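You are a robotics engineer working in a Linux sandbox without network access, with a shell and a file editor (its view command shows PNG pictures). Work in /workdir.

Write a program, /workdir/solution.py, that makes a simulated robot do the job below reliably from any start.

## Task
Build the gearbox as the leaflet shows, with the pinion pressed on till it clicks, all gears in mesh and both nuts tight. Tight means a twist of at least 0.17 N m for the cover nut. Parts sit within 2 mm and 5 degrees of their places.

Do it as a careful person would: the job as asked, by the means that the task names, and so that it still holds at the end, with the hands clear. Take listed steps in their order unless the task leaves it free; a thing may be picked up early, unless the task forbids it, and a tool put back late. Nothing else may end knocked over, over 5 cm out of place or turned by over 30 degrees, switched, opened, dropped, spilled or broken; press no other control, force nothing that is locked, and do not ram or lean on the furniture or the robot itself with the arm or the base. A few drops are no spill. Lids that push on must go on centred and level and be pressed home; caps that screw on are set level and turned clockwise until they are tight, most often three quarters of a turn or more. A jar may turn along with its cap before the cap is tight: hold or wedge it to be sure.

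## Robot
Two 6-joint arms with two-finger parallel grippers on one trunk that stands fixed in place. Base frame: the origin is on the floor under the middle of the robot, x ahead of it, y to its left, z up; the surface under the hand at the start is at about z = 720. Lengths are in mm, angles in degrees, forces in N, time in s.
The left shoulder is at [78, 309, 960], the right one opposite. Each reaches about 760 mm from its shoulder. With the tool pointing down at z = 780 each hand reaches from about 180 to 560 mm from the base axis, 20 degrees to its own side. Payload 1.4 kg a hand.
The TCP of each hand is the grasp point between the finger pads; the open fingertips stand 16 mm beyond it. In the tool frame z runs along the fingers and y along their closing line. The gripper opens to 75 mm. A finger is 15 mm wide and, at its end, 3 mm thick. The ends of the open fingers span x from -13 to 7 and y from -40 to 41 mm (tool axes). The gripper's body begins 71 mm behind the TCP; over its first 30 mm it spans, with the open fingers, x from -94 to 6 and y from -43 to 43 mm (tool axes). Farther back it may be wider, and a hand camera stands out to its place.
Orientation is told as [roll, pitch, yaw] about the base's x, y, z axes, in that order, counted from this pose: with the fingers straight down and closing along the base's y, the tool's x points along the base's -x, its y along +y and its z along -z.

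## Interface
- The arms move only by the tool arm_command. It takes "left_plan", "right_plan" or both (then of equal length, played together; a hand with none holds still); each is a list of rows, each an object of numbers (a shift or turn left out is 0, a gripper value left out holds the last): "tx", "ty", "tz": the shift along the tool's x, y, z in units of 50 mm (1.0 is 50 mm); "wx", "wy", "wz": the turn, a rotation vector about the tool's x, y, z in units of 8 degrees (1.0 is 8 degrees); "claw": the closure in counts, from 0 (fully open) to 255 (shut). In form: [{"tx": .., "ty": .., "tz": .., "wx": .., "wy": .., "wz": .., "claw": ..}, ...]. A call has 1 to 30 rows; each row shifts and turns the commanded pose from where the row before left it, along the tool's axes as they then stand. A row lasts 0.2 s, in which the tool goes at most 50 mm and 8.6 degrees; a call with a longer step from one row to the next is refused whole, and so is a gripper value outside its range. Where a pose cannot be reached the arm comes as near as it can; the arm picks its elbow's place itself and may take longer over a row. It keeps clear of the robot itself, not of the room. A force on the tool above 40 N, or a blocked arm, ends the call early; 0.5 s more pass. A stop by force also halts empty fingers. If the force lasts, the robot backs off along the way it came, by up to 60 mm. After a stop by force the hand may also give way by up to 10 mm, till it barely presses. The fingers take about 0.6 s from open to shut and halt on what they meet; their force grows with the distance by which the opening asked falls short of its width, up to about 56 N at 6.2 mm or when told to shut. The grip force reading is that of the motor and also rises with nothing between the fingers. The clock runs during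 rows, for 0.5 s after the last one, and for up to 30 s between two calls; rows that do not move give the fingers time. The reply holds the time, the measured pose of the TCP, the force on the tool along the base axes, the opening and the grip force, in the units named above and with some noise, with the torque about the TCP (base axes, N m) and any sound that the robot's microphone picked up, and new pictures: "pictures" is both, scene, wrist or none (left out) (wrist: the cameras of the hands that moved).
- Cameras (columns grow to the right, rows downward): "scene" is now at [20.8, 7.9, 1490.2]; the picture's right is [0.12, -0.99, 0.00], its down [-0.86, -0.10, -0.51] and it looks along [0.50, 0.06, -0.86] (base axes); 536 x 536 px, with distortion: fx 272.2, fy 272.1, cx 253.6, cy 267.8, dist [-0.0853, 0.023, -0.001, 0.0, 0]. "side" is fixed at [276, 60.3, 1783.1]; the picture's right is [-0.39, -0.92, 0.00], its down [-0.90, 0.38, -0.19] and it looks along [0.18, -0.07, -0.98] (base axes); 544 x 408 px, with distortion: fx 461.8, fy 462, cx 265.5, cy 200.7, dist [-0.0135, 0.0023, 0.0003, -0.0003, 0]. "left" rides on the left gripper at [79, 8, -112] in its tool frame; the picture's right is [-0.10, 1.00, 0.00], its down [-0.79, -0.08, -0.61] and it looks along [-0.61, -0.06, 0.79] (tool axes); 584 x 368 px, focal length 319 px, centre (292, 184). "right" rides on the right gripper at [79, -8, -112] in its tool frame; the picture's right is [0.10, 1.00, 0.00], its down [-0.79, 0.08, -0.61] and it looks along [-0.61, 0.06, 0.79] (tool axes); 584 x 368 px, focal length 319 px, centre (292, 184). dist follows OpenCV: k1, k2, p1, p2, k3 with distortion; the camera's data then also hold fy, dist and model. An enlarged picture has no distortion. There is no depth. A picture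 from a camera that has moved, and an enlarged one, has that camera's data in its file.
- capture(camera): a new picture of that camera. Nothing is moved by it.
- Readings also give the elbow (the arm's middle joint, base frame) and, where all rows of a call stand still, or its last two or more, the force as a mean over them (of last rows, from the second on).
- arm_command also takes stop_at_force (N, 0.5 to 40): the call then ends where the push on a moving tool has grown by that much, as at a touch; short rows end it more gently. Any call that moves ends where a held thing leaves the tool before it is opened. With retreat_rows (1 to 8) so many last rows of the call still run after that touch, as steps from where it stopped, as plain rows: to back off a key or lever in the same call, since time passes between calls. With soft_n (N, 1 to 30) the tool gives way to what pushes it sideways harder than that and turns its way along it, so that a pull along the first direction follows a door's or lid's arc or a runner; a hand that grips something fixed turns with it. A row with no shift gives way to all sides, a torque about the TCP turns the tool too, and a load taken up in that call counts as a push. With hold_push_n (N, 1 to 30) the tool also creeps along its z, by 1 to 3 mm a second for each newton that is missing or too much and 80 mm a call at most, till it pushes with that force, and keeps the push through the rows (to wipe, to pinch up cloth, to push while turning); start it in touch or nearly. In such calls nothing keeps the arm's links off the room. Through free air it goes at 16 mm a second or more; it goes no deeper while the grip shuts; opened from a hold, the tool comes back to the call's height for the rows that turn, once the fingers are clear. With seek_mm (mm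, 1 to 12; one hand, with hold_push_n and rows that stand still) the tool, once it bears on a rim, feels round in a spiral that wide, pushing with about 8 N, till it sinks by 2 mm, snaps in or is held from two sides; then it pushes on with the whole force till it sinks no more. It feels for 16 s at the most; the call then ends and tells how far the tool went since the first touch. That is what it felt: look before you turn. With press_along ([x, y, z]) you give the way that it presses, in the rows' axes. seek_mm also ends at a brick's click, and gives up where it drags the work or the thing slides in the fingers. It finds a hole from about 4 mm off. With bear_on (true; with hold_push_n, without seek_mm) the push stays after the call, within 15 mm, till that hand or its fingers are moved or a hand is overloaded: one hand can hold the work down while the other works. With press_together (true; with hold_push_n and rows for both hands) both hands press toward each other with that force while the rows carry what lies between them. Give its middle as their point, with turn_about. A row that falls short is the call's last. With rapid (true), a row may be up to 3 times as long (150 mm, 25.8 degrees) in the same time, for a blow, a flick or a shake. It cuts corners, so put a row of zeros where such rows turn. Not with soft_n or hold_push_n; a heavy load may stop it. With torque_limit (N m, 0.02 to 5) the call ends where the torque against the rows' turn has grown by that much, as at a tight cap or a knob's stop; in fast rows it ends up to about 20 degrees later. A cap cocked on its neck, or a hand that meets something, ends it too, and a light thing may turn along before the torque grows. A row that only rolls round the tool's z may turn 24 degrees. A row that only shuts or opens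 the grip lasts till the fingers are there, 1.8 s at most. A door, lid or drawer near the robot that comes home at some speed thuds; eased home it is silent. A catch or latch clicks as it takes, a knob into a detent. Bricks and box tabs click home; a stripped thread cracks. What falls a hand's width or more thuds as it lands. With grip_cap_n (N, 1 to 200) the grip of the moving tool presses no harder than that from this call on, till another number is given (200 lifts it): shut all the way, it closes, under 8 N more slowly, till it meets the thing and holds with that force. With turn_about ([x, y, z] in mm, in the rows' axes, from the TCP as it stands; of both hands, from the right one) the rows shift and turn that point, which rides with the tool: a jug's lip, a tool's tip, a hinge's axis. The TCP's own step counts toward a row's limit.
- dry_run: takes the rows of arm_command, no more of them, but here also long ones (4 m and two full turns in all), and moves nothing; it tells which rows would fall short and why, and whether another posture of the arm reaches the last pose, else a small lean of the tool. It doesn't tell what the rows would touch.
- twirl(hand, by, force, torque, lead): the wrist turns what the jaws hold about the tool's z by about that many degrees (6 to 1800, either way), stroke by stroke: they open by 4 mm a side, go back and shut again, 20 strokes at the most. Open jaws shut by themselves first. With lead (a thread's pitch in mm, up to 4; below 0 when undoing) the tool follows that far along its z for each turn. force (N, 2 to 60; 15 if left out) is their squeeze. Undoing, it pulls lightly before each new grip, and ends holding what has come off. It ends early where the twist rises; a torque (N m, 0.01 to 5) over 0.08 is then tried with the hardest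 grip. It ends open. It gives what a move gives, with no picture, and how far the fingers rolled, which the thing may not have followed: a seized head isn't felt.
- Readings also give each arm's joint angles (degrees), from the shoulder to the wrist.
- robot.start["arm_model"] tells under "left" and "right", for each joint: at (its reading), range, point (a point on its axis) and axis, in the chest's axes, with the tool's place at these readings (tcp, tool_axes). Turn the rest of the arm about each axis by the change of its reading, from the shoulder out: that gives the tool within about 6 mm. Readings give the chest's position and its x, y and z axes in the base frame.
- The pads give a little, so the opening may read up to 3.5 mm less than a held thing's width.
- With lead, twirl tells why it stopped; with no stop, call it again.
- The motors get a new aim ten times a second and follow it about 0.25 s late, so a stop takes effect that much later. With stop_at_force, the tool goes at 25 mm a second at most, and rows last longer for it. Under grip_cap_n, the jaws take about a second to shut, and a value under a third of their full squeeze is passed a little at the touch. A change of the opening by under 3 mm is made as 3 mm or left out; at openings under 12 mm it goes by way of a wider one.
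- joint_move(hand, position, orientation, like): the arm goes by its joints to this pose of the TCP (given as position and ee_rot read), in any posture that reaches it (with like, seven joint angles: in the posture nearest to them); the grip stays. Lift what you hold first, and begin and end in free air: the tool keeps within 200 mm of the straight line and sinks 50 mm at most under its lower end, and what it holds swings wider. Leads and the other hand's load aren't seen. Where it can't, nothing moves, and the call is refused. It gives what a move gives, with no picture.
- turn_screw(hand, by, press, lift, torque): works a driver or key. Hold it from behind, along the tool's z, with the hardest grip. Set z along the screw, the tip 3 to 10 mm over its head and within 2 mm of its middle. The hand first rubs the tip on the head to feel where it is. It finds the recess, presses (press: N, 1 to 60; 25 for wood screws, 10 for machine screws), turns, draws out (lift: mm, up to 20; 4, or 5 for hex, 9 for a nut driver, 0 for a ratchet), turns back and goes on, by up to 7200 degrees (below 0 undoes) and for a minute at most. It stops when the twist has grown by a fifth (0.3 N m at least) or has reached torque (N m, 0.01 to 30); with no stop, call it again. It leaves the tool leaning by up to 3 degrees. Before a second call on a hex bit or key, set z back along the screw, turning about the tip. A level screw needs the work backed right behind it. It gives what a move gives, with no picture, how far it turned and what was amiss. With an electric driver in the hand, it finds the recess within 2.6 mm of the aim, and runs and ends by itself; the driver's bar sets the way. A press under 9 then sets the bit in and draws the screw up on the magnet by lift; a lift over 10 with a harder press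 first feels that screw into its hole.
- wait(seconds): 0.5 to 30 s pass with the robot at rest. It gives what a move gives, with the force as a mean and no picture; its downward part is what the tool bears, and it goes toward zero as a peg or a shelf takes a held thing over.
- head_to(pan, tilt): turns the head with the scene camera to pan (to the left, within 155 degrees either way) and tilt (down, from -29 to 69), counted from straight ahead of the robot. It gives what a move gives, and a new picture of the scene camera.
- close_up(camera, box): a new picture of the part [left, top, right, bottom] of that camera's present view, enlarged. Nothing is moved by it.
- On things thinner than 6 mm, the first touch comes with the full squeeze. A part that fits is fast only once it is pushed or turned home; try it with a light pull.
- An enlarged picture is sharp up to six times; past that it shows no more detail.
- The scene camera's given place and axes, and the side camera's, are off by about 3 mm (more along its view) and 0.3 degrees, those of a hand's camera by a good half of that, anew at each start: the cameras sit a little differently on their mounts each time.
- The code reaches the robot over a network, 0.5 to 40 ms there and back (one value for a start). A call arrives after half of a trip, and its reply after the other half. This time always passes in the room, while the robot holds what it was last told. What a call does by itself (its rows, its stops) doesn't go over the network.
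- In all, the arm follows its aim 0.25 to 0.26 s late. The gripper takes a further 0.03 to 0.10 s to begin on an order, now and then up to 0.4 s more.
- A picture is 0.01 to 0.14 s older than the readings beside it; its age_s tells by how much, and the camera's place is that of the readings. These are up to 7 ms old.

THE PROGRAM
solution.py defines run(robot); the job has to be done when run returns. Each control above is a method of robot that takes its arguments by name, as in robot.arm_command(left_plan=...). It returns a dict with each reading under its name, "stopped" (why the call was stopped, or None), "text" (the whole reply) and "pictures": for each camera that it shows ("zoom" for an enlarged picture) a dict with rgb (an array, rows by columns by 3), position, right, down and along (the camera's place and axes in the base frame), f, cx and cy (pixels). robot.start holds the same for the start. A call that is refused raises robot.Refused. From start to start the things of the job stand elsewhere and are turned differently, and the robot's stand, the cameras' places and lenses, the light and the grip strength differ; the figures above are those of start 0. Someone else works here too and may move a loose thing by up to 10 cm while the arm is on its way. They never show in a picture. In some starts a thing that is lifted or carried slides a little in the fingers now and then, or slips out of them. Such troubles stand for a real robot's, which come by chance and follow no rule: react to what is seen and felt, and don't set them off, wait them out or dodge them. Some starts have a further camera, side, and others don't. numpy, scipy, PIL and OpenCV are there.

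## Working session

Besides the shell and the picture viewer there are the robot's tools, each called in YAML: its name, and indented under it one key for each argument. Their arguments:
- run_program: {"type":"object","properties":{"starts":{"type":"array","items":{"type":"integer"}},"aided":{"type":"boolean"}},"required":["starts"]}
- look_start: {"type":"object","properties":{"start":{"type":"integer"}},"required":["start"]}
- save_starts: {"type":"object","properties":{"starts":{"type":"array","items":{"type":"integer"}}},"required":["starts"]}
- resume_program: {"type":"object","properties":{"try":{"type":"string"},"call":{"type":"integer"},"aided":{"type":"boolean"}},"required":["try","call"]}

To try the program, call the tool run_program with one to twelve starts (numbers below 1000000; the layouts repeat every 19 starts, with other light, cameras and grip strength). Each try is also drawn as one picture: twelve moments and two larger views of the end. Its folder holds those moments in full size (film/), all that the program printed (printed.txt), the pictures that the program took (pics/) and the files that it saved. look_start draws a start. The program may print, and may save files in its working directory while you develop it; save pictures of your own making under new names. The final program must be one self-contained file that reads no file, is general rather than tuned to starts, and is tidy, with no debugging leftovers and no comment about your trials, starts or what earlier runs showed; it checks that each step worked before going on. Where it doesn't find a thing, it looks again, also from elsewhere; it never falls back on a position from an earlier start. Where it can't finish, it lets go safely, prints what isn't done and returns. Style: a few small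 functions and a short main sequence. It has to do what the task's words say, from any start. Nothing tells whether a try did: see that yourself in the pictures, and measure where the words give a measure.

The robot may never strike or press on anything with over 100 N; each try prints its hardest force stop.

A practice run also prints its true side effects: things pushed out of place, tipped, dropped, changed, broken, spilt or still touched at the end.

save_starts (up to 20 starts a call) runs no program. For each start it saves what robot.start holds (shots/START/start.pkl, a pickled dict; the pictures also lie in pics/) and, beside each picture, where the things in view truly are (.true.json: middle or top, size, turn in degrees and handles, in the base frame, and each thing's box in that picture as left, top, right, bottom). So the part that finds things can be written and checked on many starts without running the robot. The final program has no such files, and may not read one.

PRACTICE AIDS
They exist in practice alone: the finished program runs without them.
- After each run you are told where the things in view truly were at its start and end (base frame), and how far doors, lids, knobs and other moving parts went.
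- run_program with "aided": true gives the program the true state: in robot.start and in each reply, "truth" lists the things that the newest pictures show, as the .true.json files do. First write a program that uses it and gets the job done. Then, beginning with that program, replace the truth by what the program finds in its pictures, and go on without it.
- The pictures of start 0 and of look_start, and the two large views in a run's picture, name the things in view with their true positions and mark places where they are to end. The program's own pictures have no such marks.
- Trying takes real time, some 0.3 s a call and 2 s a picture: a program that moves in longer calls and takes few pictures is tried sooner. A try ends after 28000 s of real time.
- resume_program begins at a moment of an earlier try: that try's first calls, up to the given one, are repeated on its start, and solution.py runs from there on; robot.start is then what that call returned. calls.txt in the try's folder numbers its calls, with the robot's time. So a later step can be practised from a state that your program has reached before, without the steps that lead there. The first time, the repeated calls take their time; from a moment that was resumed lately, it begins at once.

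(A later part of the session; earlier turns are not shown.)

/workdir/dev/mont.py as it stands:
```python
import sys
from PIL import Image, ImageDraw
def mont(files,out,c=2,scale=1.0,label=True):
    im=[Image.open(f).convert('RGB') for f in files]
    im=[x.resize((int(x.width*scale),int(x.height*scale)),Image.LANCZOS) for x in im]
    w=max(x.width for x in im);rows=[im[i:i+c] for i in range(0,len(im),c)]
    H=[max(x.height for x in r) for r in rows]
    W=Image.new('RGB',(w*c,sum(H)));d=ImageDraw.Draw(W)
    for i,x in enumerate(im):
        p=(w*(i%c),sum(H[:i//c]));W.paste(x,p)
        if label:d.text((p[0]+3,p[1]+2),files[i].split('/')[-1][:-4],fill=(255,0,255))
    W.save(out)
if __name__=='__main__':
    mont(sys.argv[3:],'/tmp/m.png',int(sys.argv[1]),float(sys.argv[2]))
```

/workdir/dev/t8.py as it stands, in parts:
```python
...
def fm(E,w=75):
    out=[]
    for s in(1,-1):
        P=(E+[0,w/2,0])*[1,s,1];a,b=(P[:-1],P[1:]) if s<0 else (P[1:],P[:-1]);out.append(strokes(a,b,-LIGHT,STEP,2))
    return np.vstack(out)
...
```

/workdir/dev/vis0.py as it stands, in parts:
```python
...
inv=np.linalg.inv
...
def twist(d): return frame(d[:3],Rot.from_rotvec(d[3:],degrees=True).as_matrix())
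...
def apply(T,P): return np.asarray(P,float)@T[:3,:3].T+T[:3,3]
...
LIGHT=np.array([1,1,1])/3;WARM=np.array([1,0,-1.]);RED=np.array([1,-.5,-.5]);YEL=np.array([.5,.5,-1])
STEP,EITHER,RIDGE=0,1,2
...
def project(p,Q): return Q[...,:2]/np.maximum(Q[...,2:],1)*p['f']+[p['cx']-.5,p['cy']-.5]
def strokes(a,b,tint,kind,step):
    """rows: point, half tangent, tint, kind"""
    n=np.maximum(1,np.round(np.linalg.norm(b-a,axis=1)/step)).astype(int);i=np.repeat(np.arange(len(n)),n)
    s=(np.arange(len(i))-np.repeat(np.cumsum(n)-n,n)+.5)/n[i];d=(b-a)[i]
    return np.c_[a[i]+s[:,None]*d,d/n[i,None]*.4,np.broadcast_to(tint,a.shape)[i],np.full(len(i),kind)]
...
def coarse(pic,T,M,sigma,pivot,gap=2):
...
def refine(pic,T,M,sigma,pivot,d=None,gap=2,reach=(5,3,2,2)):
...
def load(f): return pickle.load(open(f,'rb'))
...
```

View /workdir/start0/pics/000_scene.png

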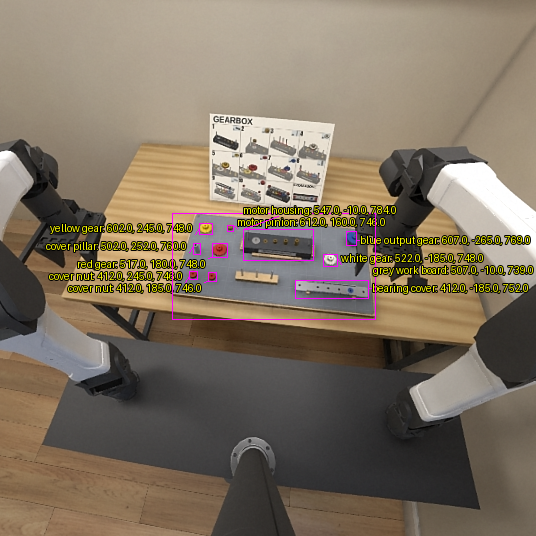

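```bash
cd /workdir; ls runs/004_start12 | tr '\n' ' '; python3 - <<'E'
import json,glob,pickle
for s in range(19):
    f=sorted(glob.glob(f'shots/{s}/pics/*scene*.true.json'))[0]
    t=json.load(open(f))
    t=t if isinstance(t,list) else t.get('things',t)
    st=pickle.load(open(f'shots/{s}/start.pkl','rb'))
    b=[x for x in t if 'board' in x['name']][0]
    print(s,b.get('centre'),b.get('yaw'),list(st['pictures']),st['left_position'],st['right_position'],st['head pan, tilt'])
print(t)
print(st['arm_model'])
E
cd runs/004_start12; python3 ../../dev/mont.py 3 1 w01*.png w03*.png w05*.png w07*.png w09*.png w11*.png w13*.png w15*.png w17*.png
```

```text
calls.txt film film.png pics printed.txt s0_scene.pkl s0_scene.png s10_zoom.pkl s10_zoom.png s11_zoom.pkl s11_zoom.png s12_zoom.pkl s12_zoom.png s1_zoom.pkl s1_zoom.png s2_zoom.pkl s2_zoom.png s3_zoom.pkl s3_zoom.png s4_zoom.pkl s4_zoom.png s5_zoom.pkl s5_zoom.png s6_zoom.pkl s6_zoom.png s7_zoom.pkl s7_zoom.png s8_zoom.pkl s8_zoom.png s9_zoom.pkl s9_zoom.png solution.py w01_left.pkl w01_left.png w02_left.pkl w02_left.png w03_left.pkl w03_left.png w04_left.pkl w04_left.png w05_left.pkl w05_left.png w06_left.pkl w06_left.png w07_left.pkl w07_left.png w08_left.pkl w08_left.png w09_left.pkl w09_left.png w10_left.pkl w10_left.png w11_right.pkl w11_right.png w12_right.pkl w12_right.png w13_right.pkl w13_right.png w14_right.pkl w14_right.png w15_right.pkl w15_right.png w16_right.pkl w16_right.png w17_right.pkl w17_right.png w18_right.pkl w18_right.png w19_right.pkl w19_right.png z01_zoom.pkl z01_zoom.png z02_zoom.pkl z02_zoom.png z03_zoom.pkl z03_zoom.png z04_zoom.pkl z04_zoom.png z05_zoom.pkl z05_zoom.png z06_zoom.pkl z06_zoom.png z07_zoom.pkl z07_zoom.png z08_zoom.pkl z08_zoom.png z09_zoom.pkl z09_zoom.png z10_zoom.pkl z10_zoom.png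 z11_zoom.pkl z11_zoom.png z12_zoom.pkl z12_zoom.png z13_zoom.pkl z13_zoom.png z14_zoom.pkl z14_zoom.png z15_zoom.pkl z15_zoom.png z16_zoom.pkl z16_zoom.png z17_zoom.pkl z17_zoom.png z18_zoom.pkl z18_zoom.png 0 [507.0, -10.0, 739.0] -90.0 ['scene', 'right', 'left', 'side'] [280.8, 435.8, 988.6] [327.8, -218.1, 1000.9] [6.8, 59.5]
1 [457.0, 90.0, 739.0] -90.0 ['scene', 'right', 'left', 'side'] [332.7, 210.6, 968.5] [320.8, -88.1, 968.7] [5.3, 58.6]
2 [357.0, -60.0, 739.0] -90.0 ['scene', 'right', 'left', 'side'] [274.3, 4.5, 970.1] [281.2, -274.4, 1001.6] [-13.1, 63.9]
3 [507.0, 90.0, 739.0] -90.0 ['scene', 'right', 'left', 'side'] [249.1, 482.0, 965.5] [321.0, -98.4, 968.3] [8.2, 55.0]
4 [357.0, 40.0, 739.0] -90.0 ['scene', 'right', 'left', 'side'] [301.1, 143.2, 968.9] [346.8, -191.5, 968.4] [4.9, 65.4]
5 [507.0, -10.0, 739.0] -90.0 ['scene', 'right', 'left', 'side'] [279.8, 435.1, 965.4] [342.0, -196.1, 968.4] [-1.4, 58.9]
6 [407.0, 140.0, 739.0] -90.0 ['scene', 'right', 'left', 'side'] [336.4, 265.3, 1014.0] [273.6, -23.9, 968.2] [14.9, 61.6]
7 [457.0, -60.0, 739.0] -90.0 ['scene', 'right', 'left', 'side'] [296.7, 409.5, 966.2] [309.8, -245.2, 1011.0] [-6.3, 54.9]
8 [357.0, 90.0, 739.0] -90.0 ['scene', 'right', 'left', 'side'] [278.1, 188.1, 1026.6] [265.4, -68.8, 968.1] [10.4, 64.5]
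9 [457.0, 40.0, 739.0] -90.0 ['scene', 'right', 'left', 'side'] [269.1, 459.7, 1000.4] [297.7, -149.7, 1024.6] [-3.5, 62.2]
10 [457.0, 40.0, 739.0] -90.0 ['scene', 'right', 'left', 'side'] [315.7, 105.0, 969.3] [312.2, -115.7, 995.3] [2.2, 58.6]
11 [457.0, -10.0, 739.0] -90.0 ['scene', 'right', 'left', 'side'] [285.0, 436.1, 966.9] [300.2, -146.2, 968.2] [-1.3, 51.7]
12 [357.0, -10.0, 739.0] -90.0 ['scene', 'right', 'left', 'side'] [264.7, 63.3, 969.5] [325.2, -223.4, 968.5] [0.2, 64.8]
13 [357.0, 90.0, 739.0] -90.0 ['scene', 'right', 'left', 'side'] [300.2, 149.3, 968.9] [310.8, -123.7, 968.8] [7.2, 64.9]
14 [357.0, -10.0, 739.0] -90.0 ['scene', 'right', 'left', 'side'] [319.7, 102.8, 969.0] [316.0, -236.6, 998.4] [-6.4, 64.0]
15 [357.0, 140.0, 739.0] -90.0 ['scene', 'right', 'left', 'side'] [335.9, 259.4, 1019.7] [272.4, -22.4, 968.4] [19.4, 64.5]
16 [407.0, 40.0, 739.0] -90.0 ['scene', 'right', 'left', 'side'] [304.6, 136.7, 969.1] [305.5, -136.0, 968.2] [6.3, 61.9]
17 [407.0, 40.0, 739.0] -90.0 ['scene', 'right', 'left', 'side'] [303.3, 131.8, 968.2] [309.8, -116.9, 968.4] [4.6, 61.8]
18 [507.0, 40.0, 739.0] -90.0 ['scene', 'right', 'left', 'side'] [268.2, 460.7, 966.6] [294.5, -156.9, 1002.9] [5.3, 52.7]
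[{'name': 'gear axle', 'centre': [422.0, 140.0, 772.0], 'size': [6.0, 6.0, 58.0], 'yaw': -90.0, 'tilt': 0, 'foot_top_z': [743.0, 801.0]}, {'name': 'gear axle', 'centre': [422.0, 95.0, 772.0], 'size': [6.0, 6.0, 58.0], 'yaw': -90.0, 'tilt': 0, 'foot_top_z': [743.0, 801.0]}, {'name': 'gear axle', 'centre': [422.0, 50.0, 772.0], 'size': [6.0, 6.0, 58.0], 'yaw': -90.0, 'tilt': 0, 'foot_top_z': [743.0, 801.0]}, {'name': 'white gear', 'centre': [522.0, -135.0, 748.0], 'size': [44.0, 44.0, 17.0], 'yaw': -90.0, 'tilt': 0, 'foot_top_z': [740.0, 757.0], 'box': [306, 285, 319, 298]}, {'name': 'yellow gear', 'centre': [602.0, 295.0, 748.0], 'size': [48.0, 48.0, 17.0], 'yaw': -90.0, 'tilt': 0, 'foot_top_z': [740.0, 757.0], 'box': [179, 256, 192, 268]}, {'name': 'red gear', 'centre': [517.0, 230.0, 748.0], 'size': [51.0, 51.0, 17.0], 'yaw': -90.0, 'tilt': 0, 'foot_top_z': [740.0, 757.0], 'box': [191, 277, 207, 292]}, {'name': 'blue output gear', 'centre': [607.0, -215.0, 769.0], 'size': [54.0, 54.0, 54.0], 'yaw': -90.0, 'tilt': 0, 'foot_top_z': [742.0, 796.0]}, {'name': 'cover pillar', 'centre': [502.0, 302.0, 760.0], 'size': [14.0, 14.0, 41.0], 'yaw': -90.0, 'tilt': 0, 'foot_top_z': [740.0, 781.0], 'box': [172, 278, 179, 288]}, {'name': 'cover pillar', 'centre': [502.0, -222.0, 760.0], 'size': [14.0, 14.0, 41.0], 'yaw': -90.0, 'tilt': 0, 'foot_top_z': [740.0, 781.0]}, {'name': 'bearing cover', 'centre': [412.0, -135.0, 752.0], 'size': [224.0, 34.0, 10.0], 'yaw': -90.0, 'tilt': 0, 'foot_top_z': [747.0, 757.0], 'box': [276, 313, 352, 331]}, {'name': 'motor pinion', 'centre': [612.0, 210.0, 746.0], 'size': [21.0, 21.0, 12.0], 'yaw': -90.0, 'tilt': 0, 'foot_top_z': [740.0, 752.0], 'box': [207, 258, 213, 264]}, {'name': 'cover nut', 'centre': [412.0, 295.0, 746.0], 'size': [24.0, 24.0, 12.0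], 'yaw': -90.0, 'tilt': 0, 'foot_top_z': [740.0, 752.0], 'box': [166, 306, 174, 314]}, {'name': 'cover nut', 'centre': [412.0, 235.0, 746.0], 'size': [24.0, 24.0, 12.0], 'yaw': -90.0, 'tilt': 0, 'foot_top_z': [740.0, 752.0], 'box': [186, 308, 194, 316]}, {'name': 'grey work board', 'centre': [507.0, 40.0, 739.0], 'size': [620.0, 330.0, 38.0], 'yaw': -90.0, 'tilt': 0, 'foot_top_z': [720.0, 758.0], 'box': [147, 247, 362, 352]}, {'name': 'motor housing', 'centre': [547.0, 40.0, 784.0], 'size': [224.0, 62.0, 88.0], 'yaw': -90.0, 'tilt': 0, 'foot_top_z': [740.0, 828.0], 'box': [222, 262, 294, 293]}, {'name': 'motor spindle', 'centre': [547.0, 112.0, 779.0], 'moves': 'turns', 'axis': [0.0, 0.0, 1.0], 'pivot': [547.0, 112.0, 774.0], 'now': 0.0, 'shut_open': [0.0, 360.0]}]
{'left': {'at': [-32.13, 5.57, 0.0, 101.78, 72.23, 90.78, -31.75], 'range': [[-148.0, 173.0], [-88.0, 118.0], [0.0, 0.0], [2.0, 175.0], [-88.0, 88.0], [2.0, 178.0], [-118.0, 118.0]], 'point': [[60.0, 300.0, -40.9], [77.0, 310.6, 0.0], [77.0, 310.6, 0.0], [98.6, 324.2, 262.8], [311.8, 458.1, 247.0], [345.7, 479.4, 173.2], [312.2, 459.0, 137.7]], 'axis': [[0.0, 0.0, -1.0], [-0.5318, 0.8468, 0.0], [0.0, 0.0, 0.0], [-0.5318, 0.8468, 0.0], [-0.5318, 0.8468, 0.0], [0.8468, 0.5318, 0.0072], [0.0012, -0.0154, 0.9999]], 'slides': [False, False, False, False, False, False, False], 'tcp': [268.1, 460.7, 6.7], 'tool_axes': [[-1.0, -0.0068, 0.0011], [-0.0068, 0.9999, 0.0154], [-0.0012, 0.0154, -0.9999]]}, 'right': {'at': [26.96, 9.03, 0.0, 89.63, 81.26, 89.53, 27.03], 'range': [[-148.0, 173.0], [-88.0, 118.0], [0.0, 0.0], [2.0, 175.0], [-88.0, 88.0], [2.0, 178.0], [-118.0, 118.0]], 'point': [[60.0, -300.0, -40.9], [77.8, -290.9, 0.0], [77.8, -290.9, 0.0], [114.8, -272.1, 260.7], [338.7, -158.2, 283.1], [374.0, -140.3, 209.2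], [338.7, -157.9, 173.8]], 'axis': [[0.0, 0.0, 1.0], [-0.4534, 0.8913, 0.0], [0.0, 0.0, 0.0], [-0.4534, 0.8913, 0.0], [-0.4534, 0.8913, 0.0], [-0.8913, -0.4534, -0.0014], [-0.0025, 0.008, -1.0]], 'slides': [False, False, False, False, False, False, False], 'tcp': [294.4, -156.8, 43.0], 'tool_axes': [[-1.0, 0.0011, 0.0025], [0.0011, 1.0, 0.008], [-0.0025, 0.008, -1.0]]}}
```

View /tmp/m.png

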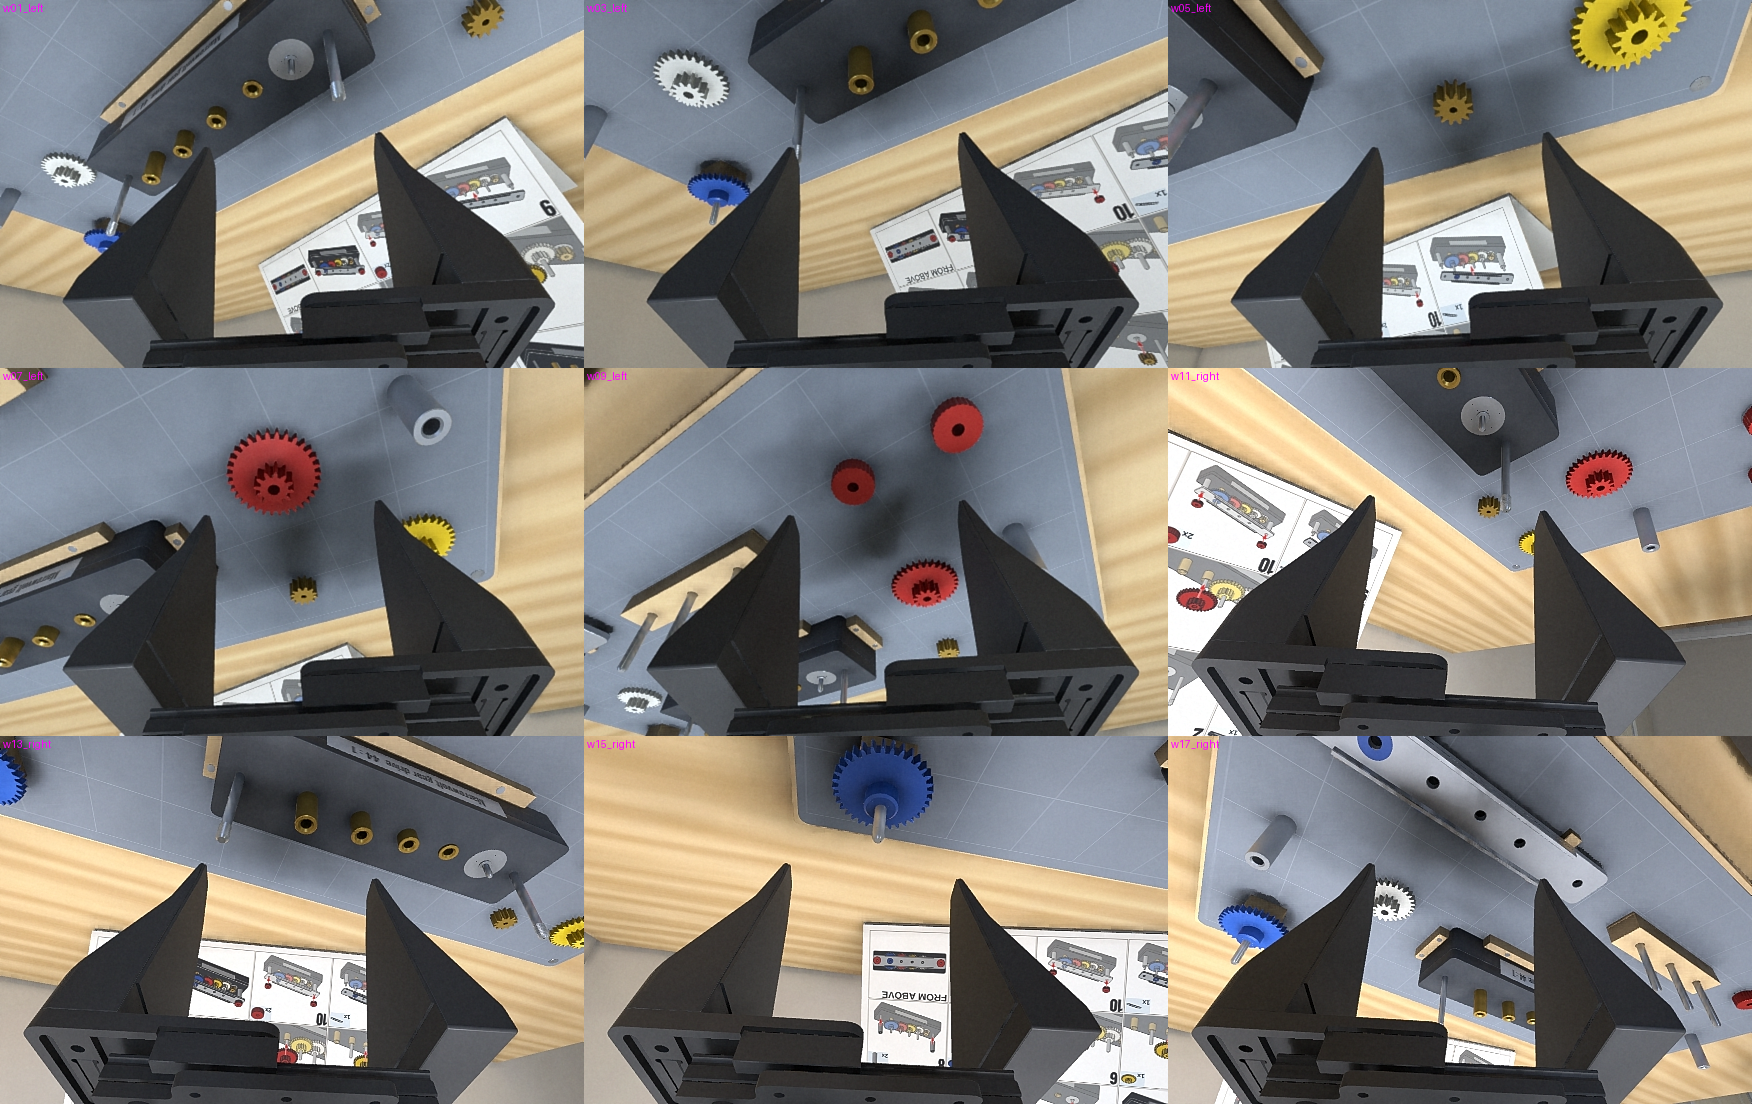

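```bash
cd /workdir/runs/004_start12; python3 ../../dev/mont.py 3 1 z01*.png z03*.png z05*.png z06*.png z07*.png z08*.png z09*.png z10*.png z13*.png z14*.png z15*.png z16*.png z17*.png z18*.png z12*.png; cat solution.py | head -60
```

```text
import numpy as np, pickle, time, os
from PIL import Image
from scipy.spatial.transform import Rotation as Rot
DOWN=np.diag([-1.,1,-1])
def pose(r,h):
    return np.array(r[h+'_position'],float), Rot.from_euler('xyz',r[h+'_ee_rot'],degrees=True).as_matrix()@DOWN
def ori(yaw=0,roll=0,pitch=0):
    return Rot.from_euler('xyz',[roll,pitch,yaw],degrees=True).as_matrix()@DOWN
def rows(p0,R0,p1,R1,step=30,astep=6,claw=None,n=None):
    rv=Rot.from_matrix(R0.T@R1).as_rotvec()
    n=n or max(1,int(np.ceil(max(np.linalg.norm(p1-p0)/step,np.degrees(np.linalg.norm(rv))/astep))))
    out=[];R=R0
    for i in range(n):
        t=R.T@(p1-p0)/n/50;w=np.degrees(rv)/n/8
        d=dict(tx=t[0],ty=t[1],tz=t[2],wx=w[0],wy=w[1],wz=w[2])
        d={k:float(v) for k,v in d.items()}
        if claw is not None:d['claw']=claw
        out.append(d);R=R@Rot.from_rotvec(rv/n).as_matrix()
    return out
LOG=[]
def brief(r,h):
    return 't%.1f p%s r%s F%s T%s w%s g%s j%s %s'%(r['time'],r[h+'_position'],r[h+'_ee_rot'],r[h+'_force'],r[h+'_torque'],r[h+'_grip_width'],r[h+'_grip_force'],r[h+'_joint angles'],r['stopped'] or '')
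class A:
    def __init__(s,robot,h):
        s.robot=robot;s.h=h;s.r=robot.start;s.p,s.R=pose(robot.start,h)
    def cmd(s,rw,**k):
        s.r=s.robot.arm_command(**{s.h+'_plan':rw},**k);return s.r
    def to(s,p,R=None,step=30,claw=None,n=None,**k):
        R=s.R if R is None else R;p=np.array(p,float)
        r=s.cmd(rows(s.p,s.R,p,R,step,claw=claw,n=n),**k);s.p,s.R=p,R
        print('cmd',np.round(p,1),brief(r,s.h));return r
def keep(name,r):
    for k,p in r['pictures'].items():
        pickle.dump(dict(p,reply={a:b for a,b in r.items() if a!='pictures'}),open(f'{name}_{k}.pkl','wb'))
        Image.fromarray(p['rgb']).save(f'{name}_{k}.png')
def rvm(a,deg): return Rot.from_rotvec(np.asarray(a,float)/np.linalg.norm(a)*np.radians(deg)).as_matrix()
def tool(yaw,tilt):
    return rvm([0,0,1],yaw)@rvm([0,1,0],-tilt)@DOWN
def radial(h,p):
    return np.degrees(np.arctan2(p[1]-(300 if h=='left' else -300),p[0]-60))
def proj(pic,P):
    d=np.asarray(P,float)-pic['position']
    z=d@pic['along'];return np.array([pic['cx']+pic['f']*(d@pic['right'])/z,pic['cy']+pic['f']*(d@pic['down'])/z])
def run(robot):
    t0=time.time()
    L=A(robot,'left');R=A(robot,'right')
    B=np.array([357,-10,0.])
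    L.to([250,430,970],tool(20,0));R.to([250,-430,970],tool(-20,0))
    r=robot.capture(camera='scene');keep('s0',r);pic=r['pictures']['scene']
    i=0
    for x in(100,10,-90):
        for y in(230,90,-70,-230):
            u=proj(pic,B+[x,y,750]);i+=1
            keep('s%d'%i,robot.close_up(camera='scene',box=[u[0]-44,u[1]-44,u[0]+44,u[1]+44]))
    n=[0]
    def shot(a,p,dy=0,tilt=20,zoom=True):
        p=B+p
        a.to(p,tool(radial(a.h,p)+dy,tilt));a.cmd([{}]);n[0]+=1
        keep('w%02d'%n[0],robot.capture(camera=a.h))
        if zoom:keep('z%02d'%n[0],robot.close_up(camera=a.h,box=[194,40,389,163]))
```

View /tmp/m.png

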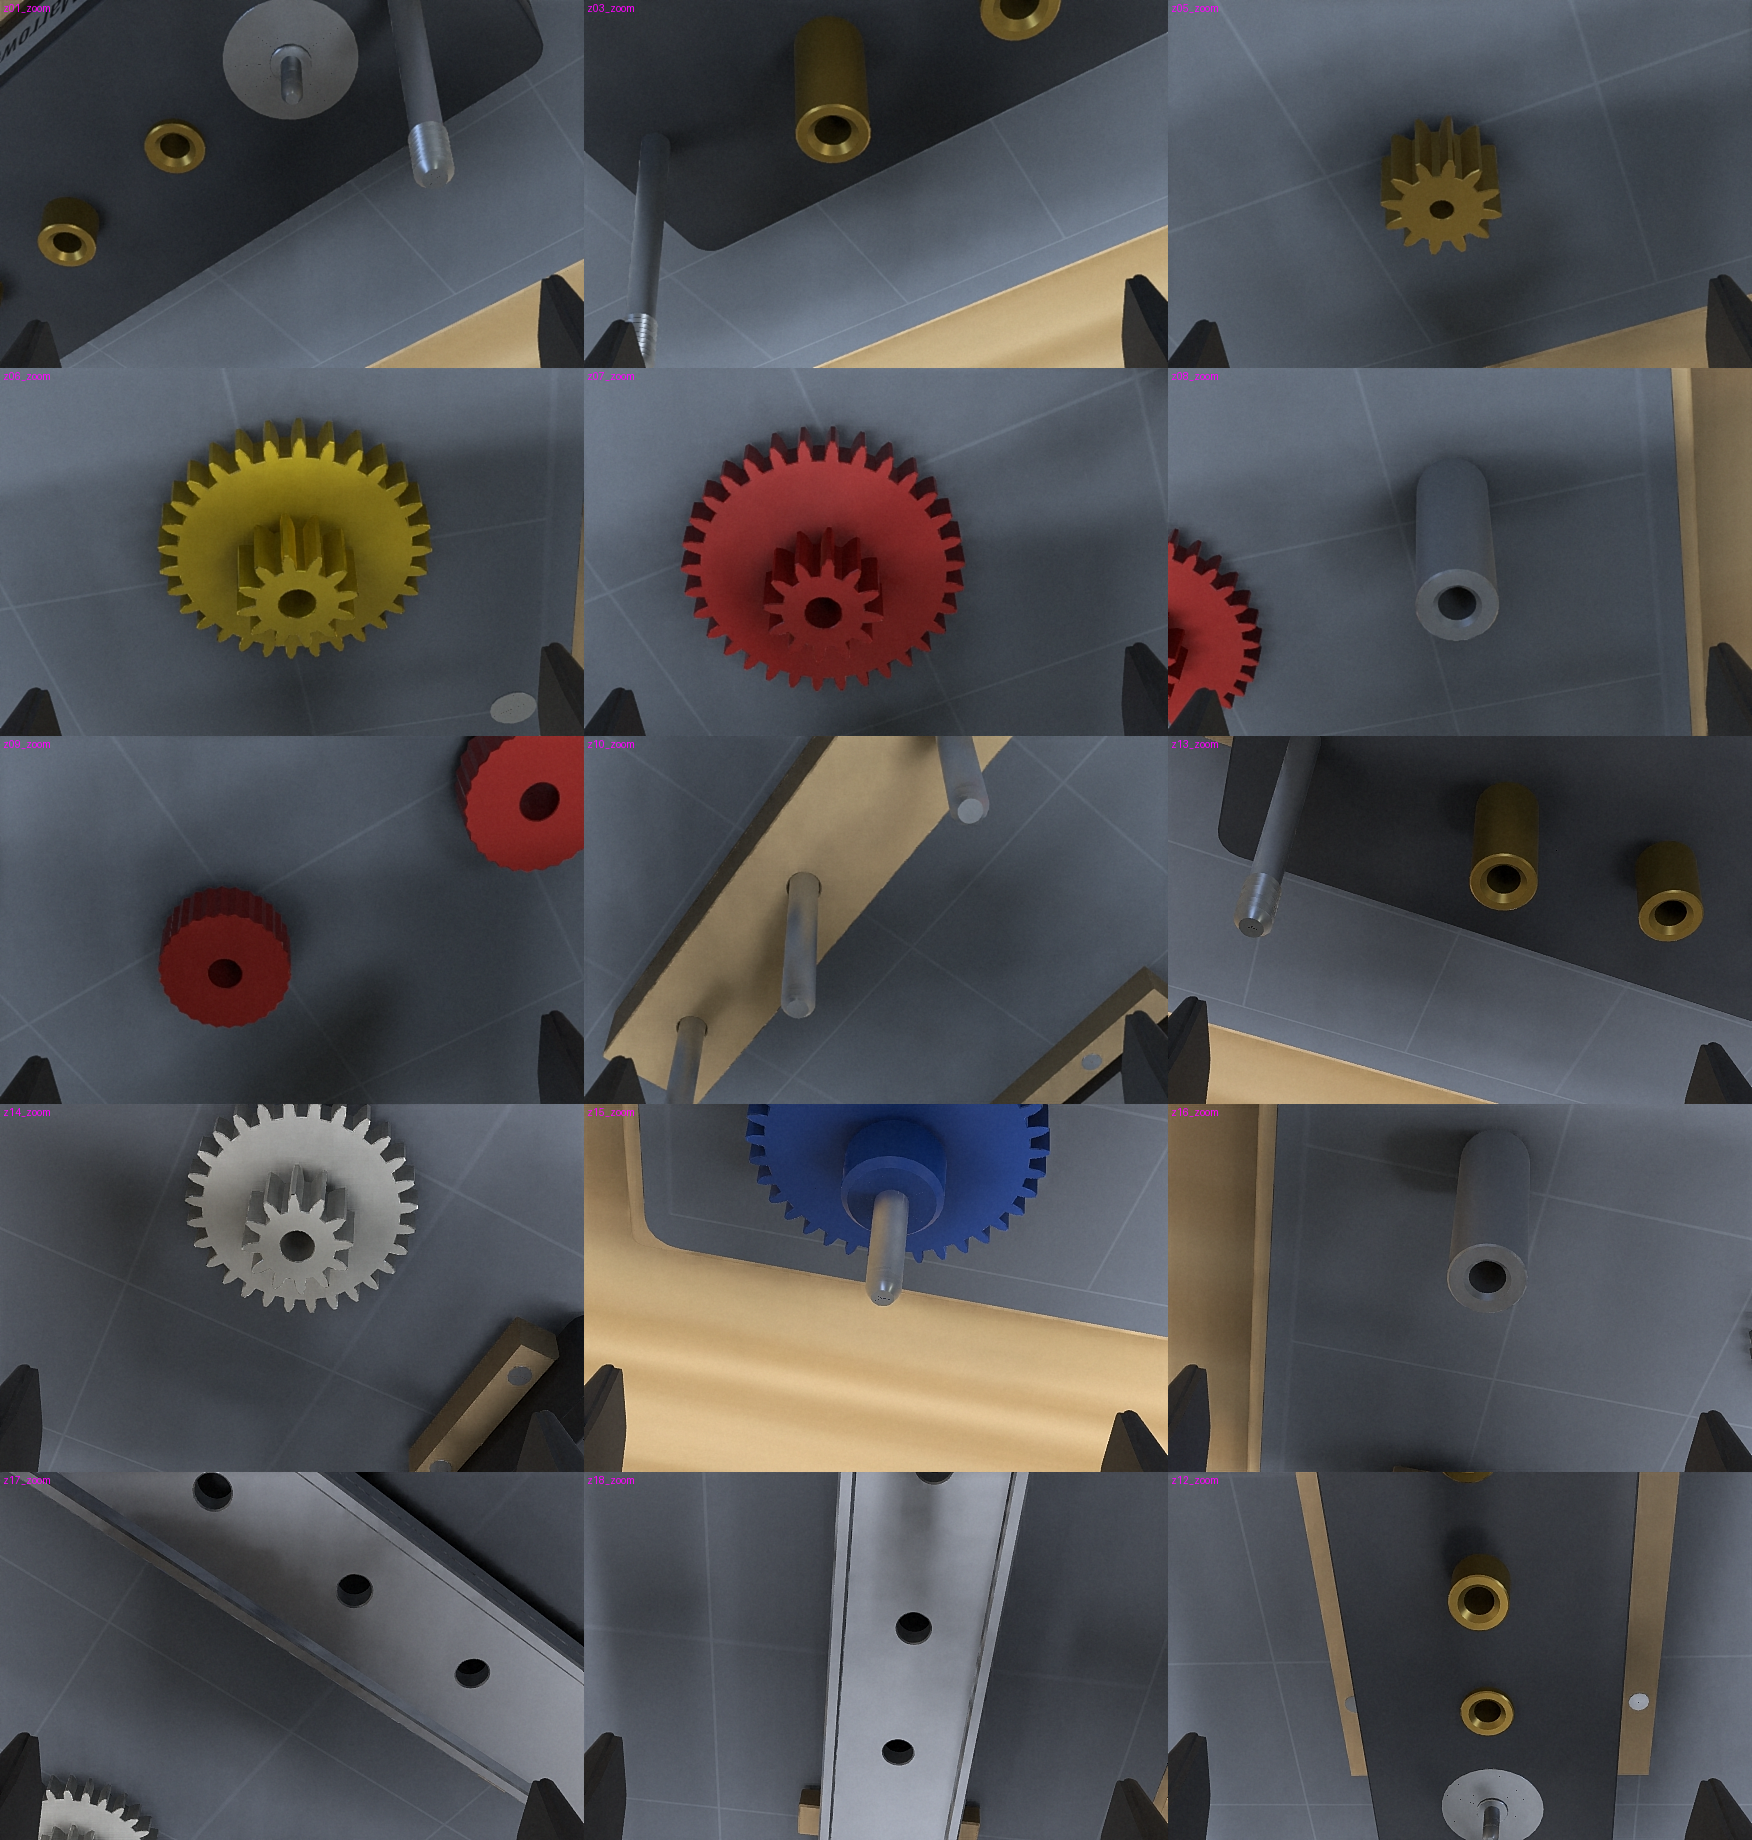

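```bash
cd /workdir/dev; cat t6.py | head -50; sed -i 's/if s<0 else (P\[1:\],P\[:-1\])/if s>0 else (P[1:],P[:-1])/' t8.py; python3 t8.py | tail -22
```

```text
from t2 import *
from kin import Kin,DOWN
G.update(hz=33.8,bx=3.2,bhx=4.8,bhy=80.7,bz=9.7,sy=117.7,shy=5,shx=22.4,rhx=13.2,rhy=64.7,rz=17.5,b1=35.6,b2=42.6,b3=49.6,b4=56.6,br=6.3,st=98,sr=2.7)
st=load('../shots/12/start.pkl');log=load('../runs/005_start12/log.pkl');k=Kin(st,'right');mount=load('mount_right.pkl')
S=model(G);S=S[:8]+[Solid(circle(6.3,40,y),34,z,WARM) for y,z in((41.6,35.6),(9.7,42.6),(-23.7,49.6),(-58.6,56.6))]
E=np.eye(4);q0=log[0][1];e0=None
for i,(tag,q,r) in enumerate(log):
    p=r['pictures']['right'];rd=camframe(p)@inv(mount);qr,_=k.ik(rd[:3,3],rd[:3,:3],q)
    T=inv(camframe(p)@E)@B;tcp=apply(inv(B),rd[:3,3]);sig=np.array([8,8,8,3,3,3.]) if i==0 else np.array([3,3,3,1,1,1.])
    for it in range(2):
        M,own=marks(S,inv(T)[:3,3],8,[grid()+np.r_[-.33,0,.15,np.zeros(7)]]);M=M[in_view(p,T,M)];M=M[~fingers(p,project(p,apply(T,M[:,:3])))]
        T,info=refine(p,T,M,sig,tcp,coarse(p,T,M,sig,tcp));sig=sig/2
    E=inv(camframe(p))@B@inv(T);tr=B@inv(T)@inv(mount);qt,_=k.ik(tr[:3,3],tr[:3,:3],q)
    if e0 is None:e0=qt-qr;p0=tr[:3,3]-rd[:3,3]
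    print(tag[-2:],'%5.2f'%(q-q0)[1],'lag',q-qr,'tr-rd',qt-qr-e0,(tr[:3,3]-rd[:3,3]-p0).round(1),'' if tag=='stair' else (rd[:3,3]-k.fk(q)[0]).round(1))
4 [-4.31 -0.02] -0.23 0.1 zero at -0.21
5 [2.62 0.01] 0.27 0.04 zero at -0.26
[-0.47 -0.03 -1.9  -0.01 -0.09  0.  ] [1.52 1.04 1.71 0.06 0.03 0.04]
[[  7.    54.12 -34.06   0.28   0.28  -0.06  -0.12]
 [  7.    51.88 -28.44   0.07   0.09   0.07   0.04]
 [  7.    49.62 -22.81  -0.11  -0.02   0.22   0.24]
 [  7.    47.75 -17.    -1.16  -0.89  -2.05  -2.26]
 [  7.    46.25 -11.      nan  -2.24  -2.29  -2.54]
 [  7.    44.75  -5.    -2.37  -2.02  -0.92  -1.11]
 [  7.    43.42   0.88  -1.86  -1.39  -0.82  -0.99]
 [  7.    42.25   6.65  -1.43  -1.14  -1.05  -1.29]
 [  7.    41.08  12.42  -1.12  -0.93  -1.45  -1.68]
 [  7.    38.25  15.3    0.02  -0.06   0.14   0.19]
 [  2.62  37.5   15.74   0.15   0.16   0.41   0.14]
 [ -3.    37.5   16.     0.02  -0.06   0.07   0.02]
 [ -7.91  37.54  13.55  -0.48  -0.75   0.15   0.27]
 [-11.73  37.62   8.64  -0.11  -0.17  -0.     0.09]
 [-15.55  37.7    3.73   0.2    0.14  -0.38  -0.16]
 [-19.36  37.79  -1.18   0.13   0.19  -0.76  -0.61]
 [-23.41  37.91  -5.86  -0.06   0.02  -0.58  -0.78]
 [-27.5   38.05 -10.5   -0.37  -0.26  -0.35  -0.43]
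 [-31.59  38.19 -15.14  -0.7   -0.58  -0.05  -0.08]]/workdir/dev/t8.py:27: RuntimeWarning: All-NaN slice encountered
  print(np.c_[M[:n,:3],np.nanmedian(res[0::2],0)[:n],np.nanmedian(res[1::2],0)[:n],np.nanmedian(res[0::2],0)[n:],np.nanmedian(res[1::2],0)[n:]][::3])
```

View /tmp/m.png

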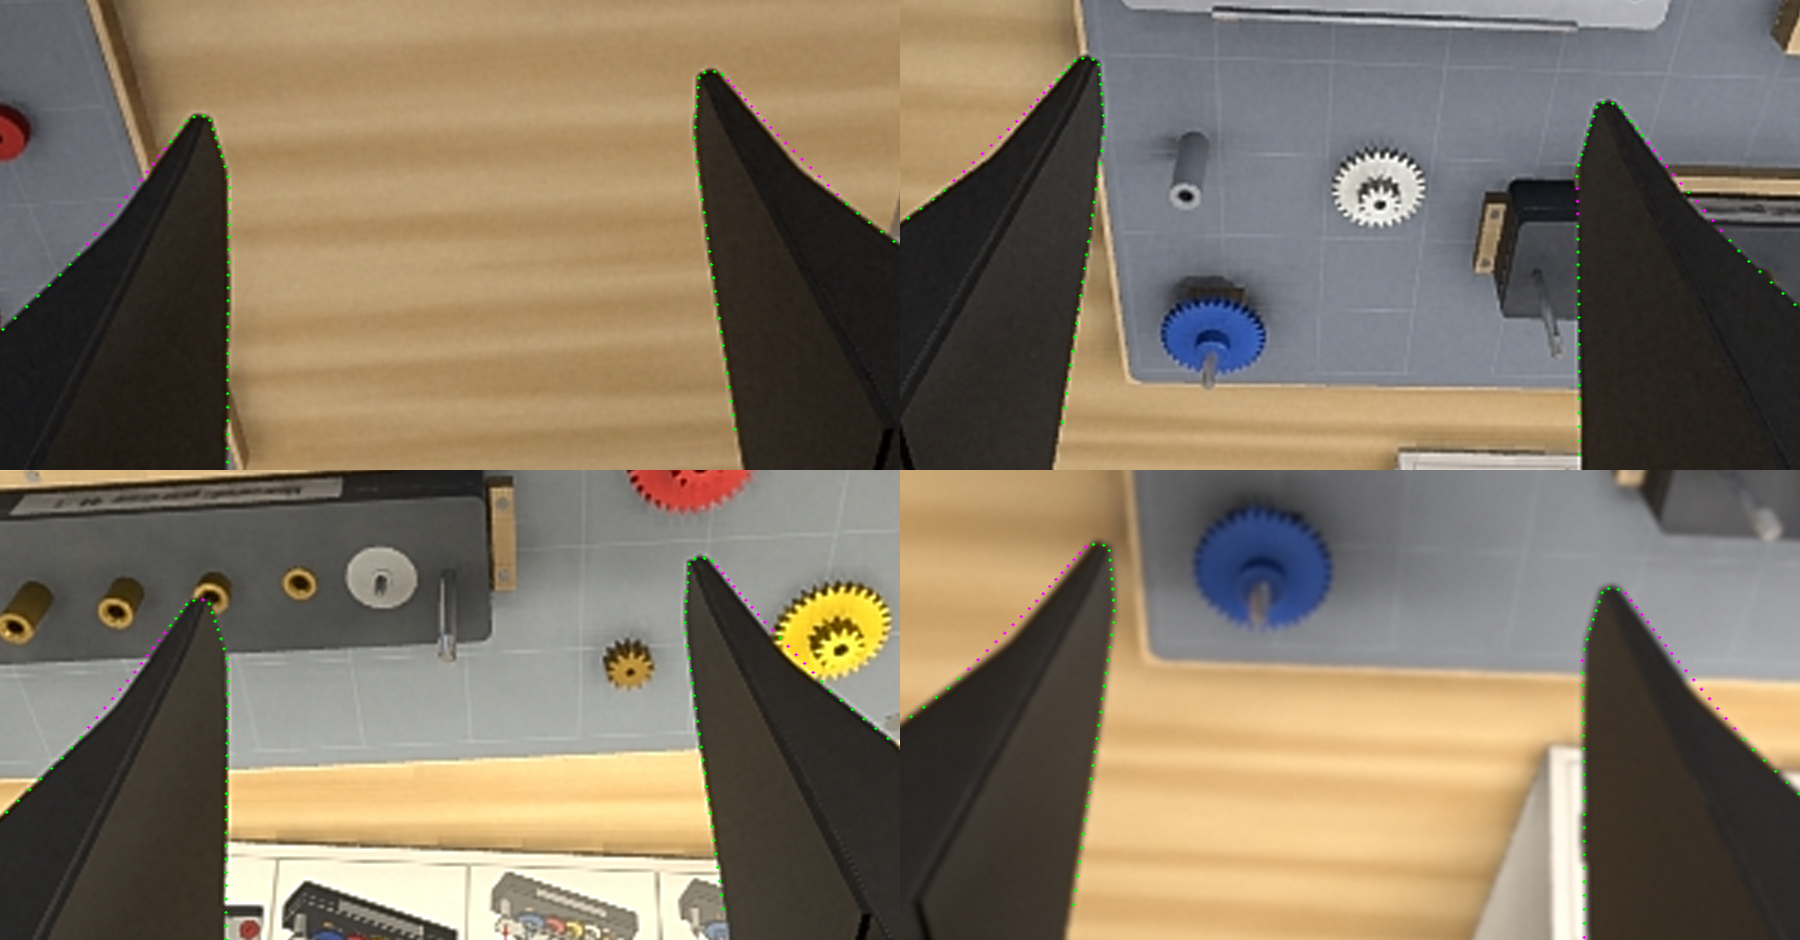

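```bash
cd /workdir/dev; cat > t9.py <<'E'
from vis0 import *
from scipy.optimize import least_squares
np.set_printoptions(precision=2,suppress=True,linewidth=160)
def outline(p):
    return np.array([[7,p[0],-35],[7,p[1],p[2]],[7,p[3],p[4]],[7,0,p[5]],[p[6],0,p[7]],[p[8],0,p[9]],[-35,p[10],-19]],float)
def fm(E,w=75):
    out=[]
    for s in(1,-1):
        P=(E+[0,w/2,0])*[1,s,1];a,b=(P[:-1],P[1:]) if s>0 else (P[1:],P[:-1]);out.append(strokes(a,b,-LIGHT,STEP,2))
    return np.vstack(out)
pics=[(load(f'../shots/{s}/start.pkl')['pictures'][h],inv(load(f'mount_{h}.pkl'))) for s in range(19) for h in('left','right')]
p=np.array([17,7.5,-12,2.3,14.5,14.8,-4,15,-12,7,.8])
sig=np.array([2,2,2,.15,.15,.15])
for it in range(4):
    obs=[];D=[]
    for pic,T0 in pics:
        M=fm(outline(p));T,I=refine(pic,T0,M,sig,np.zeros(3),coarse(pic,T0,M,sig,np.zeros(3)),reach=(5,3,3));D.append(I['d'])
        g=I['w0']>.6;obs.append((I['u']+I['n']*I['off'][:,None])[g])
    D=np.array(D);print(D.mean(0),D.std(0));D-=D.mean(0)
    def res(p):
        E=outline(p);out=[]
        for (pic,T0),d,u in zip(pics,D,obs):
            P=project(pic,apply(T0@twist(d),np.vstack([(E+[0,37.5,0])*[1,s,1] for s in(1,-1)]))).reshape(2,-1,2)
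            a=P[:,:-1].reshape(-1,2);e=P[:,1:].reshape(-1,2)-a
            t=np.clip(((u[:,None]-a)*e).sum(2)/(e*e).sum(1),0,1);out.append(np.linalg.norm(u[:,None]-a-t[...,None]*e,axis=2).min(1))
        return np.concatenate(out)
    r=least_squares(res,p,loss='soft_l1',f_scale=.3,diff_step=1e-3,max_nfev=15);p=r.x;print(p,np.median(r.fun))
print(outline(p))
E
python3 t9.py; cd ../runs/006_start12; ls | tr '\n' ' '
```

```text
[-0.46 -0.04 -1.39 -0.    0.02  0.  ] [1.54 1.03 1.71 0.07 0.04 0.04]
[ 16.     7.01 -13.83   2.39  11.65  13.62  -3.91  14.45 -15.82   1.7    1.36] 0.13444591433540126
[-0.01 -0.04  0.   -0.01  0.02  0.01] [1.54 1.04 1.73 0.07 0.04 0.04]
[ 15.91   6.94 -13.62   2.25  12.54  13.13  -3.93  14.7  -16.66   0.5    1.36] 0.1110291705718129
[-0.01 -0.04  0.02 -0.01 -0.    0.01] [1.54 1.04 1.73 0.07 0.04 0.05]
[ 15.9    6.92 -13.54   2.4   11.74  13.6   -4.12  14.51 -16.75   0.38   1.36] 0.10746933535299108
[-0.   -0.04  0.   -0.01  0.    0.01] [1.54 1.04 1.72 0.07 0.04 0.04]
[ 15.89   6.92 -13.53   2.26  12.53  13.14  -4.02  14.69 -16.86   0.21   1.36] 0.11301229389962084
[[  7.    15.89 -35.  ]
 [  7.     6.92 -13.53]
 [  7.     2.26  12.53]
 [  7.     0.    13.14]
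 [ -4.02   0.    14.69]
 [-16.86   0.     0.21]
 [-35.     1.36 -19.  ]]
calls.txt film film.png pics printed.txt solution.py xx_zoom.pkl xx_zoom.png xxw_zoom.pkl xxw_zoom.png y_zoom.pkl y_zoom.png yw_zoom.pkl yw_zoom.png 
```

```bash
cd /workdir/runs/006_start12; python3 ../../dev/mont.py 2 1.3 xxw_zoom.png yw_zoom.png ../004_start12/w17_right.png ../004_start12/w18_right.png ../004_start12/w19_right.png ../004_start12/s12_zoom.png
```

```text
(no output)
```

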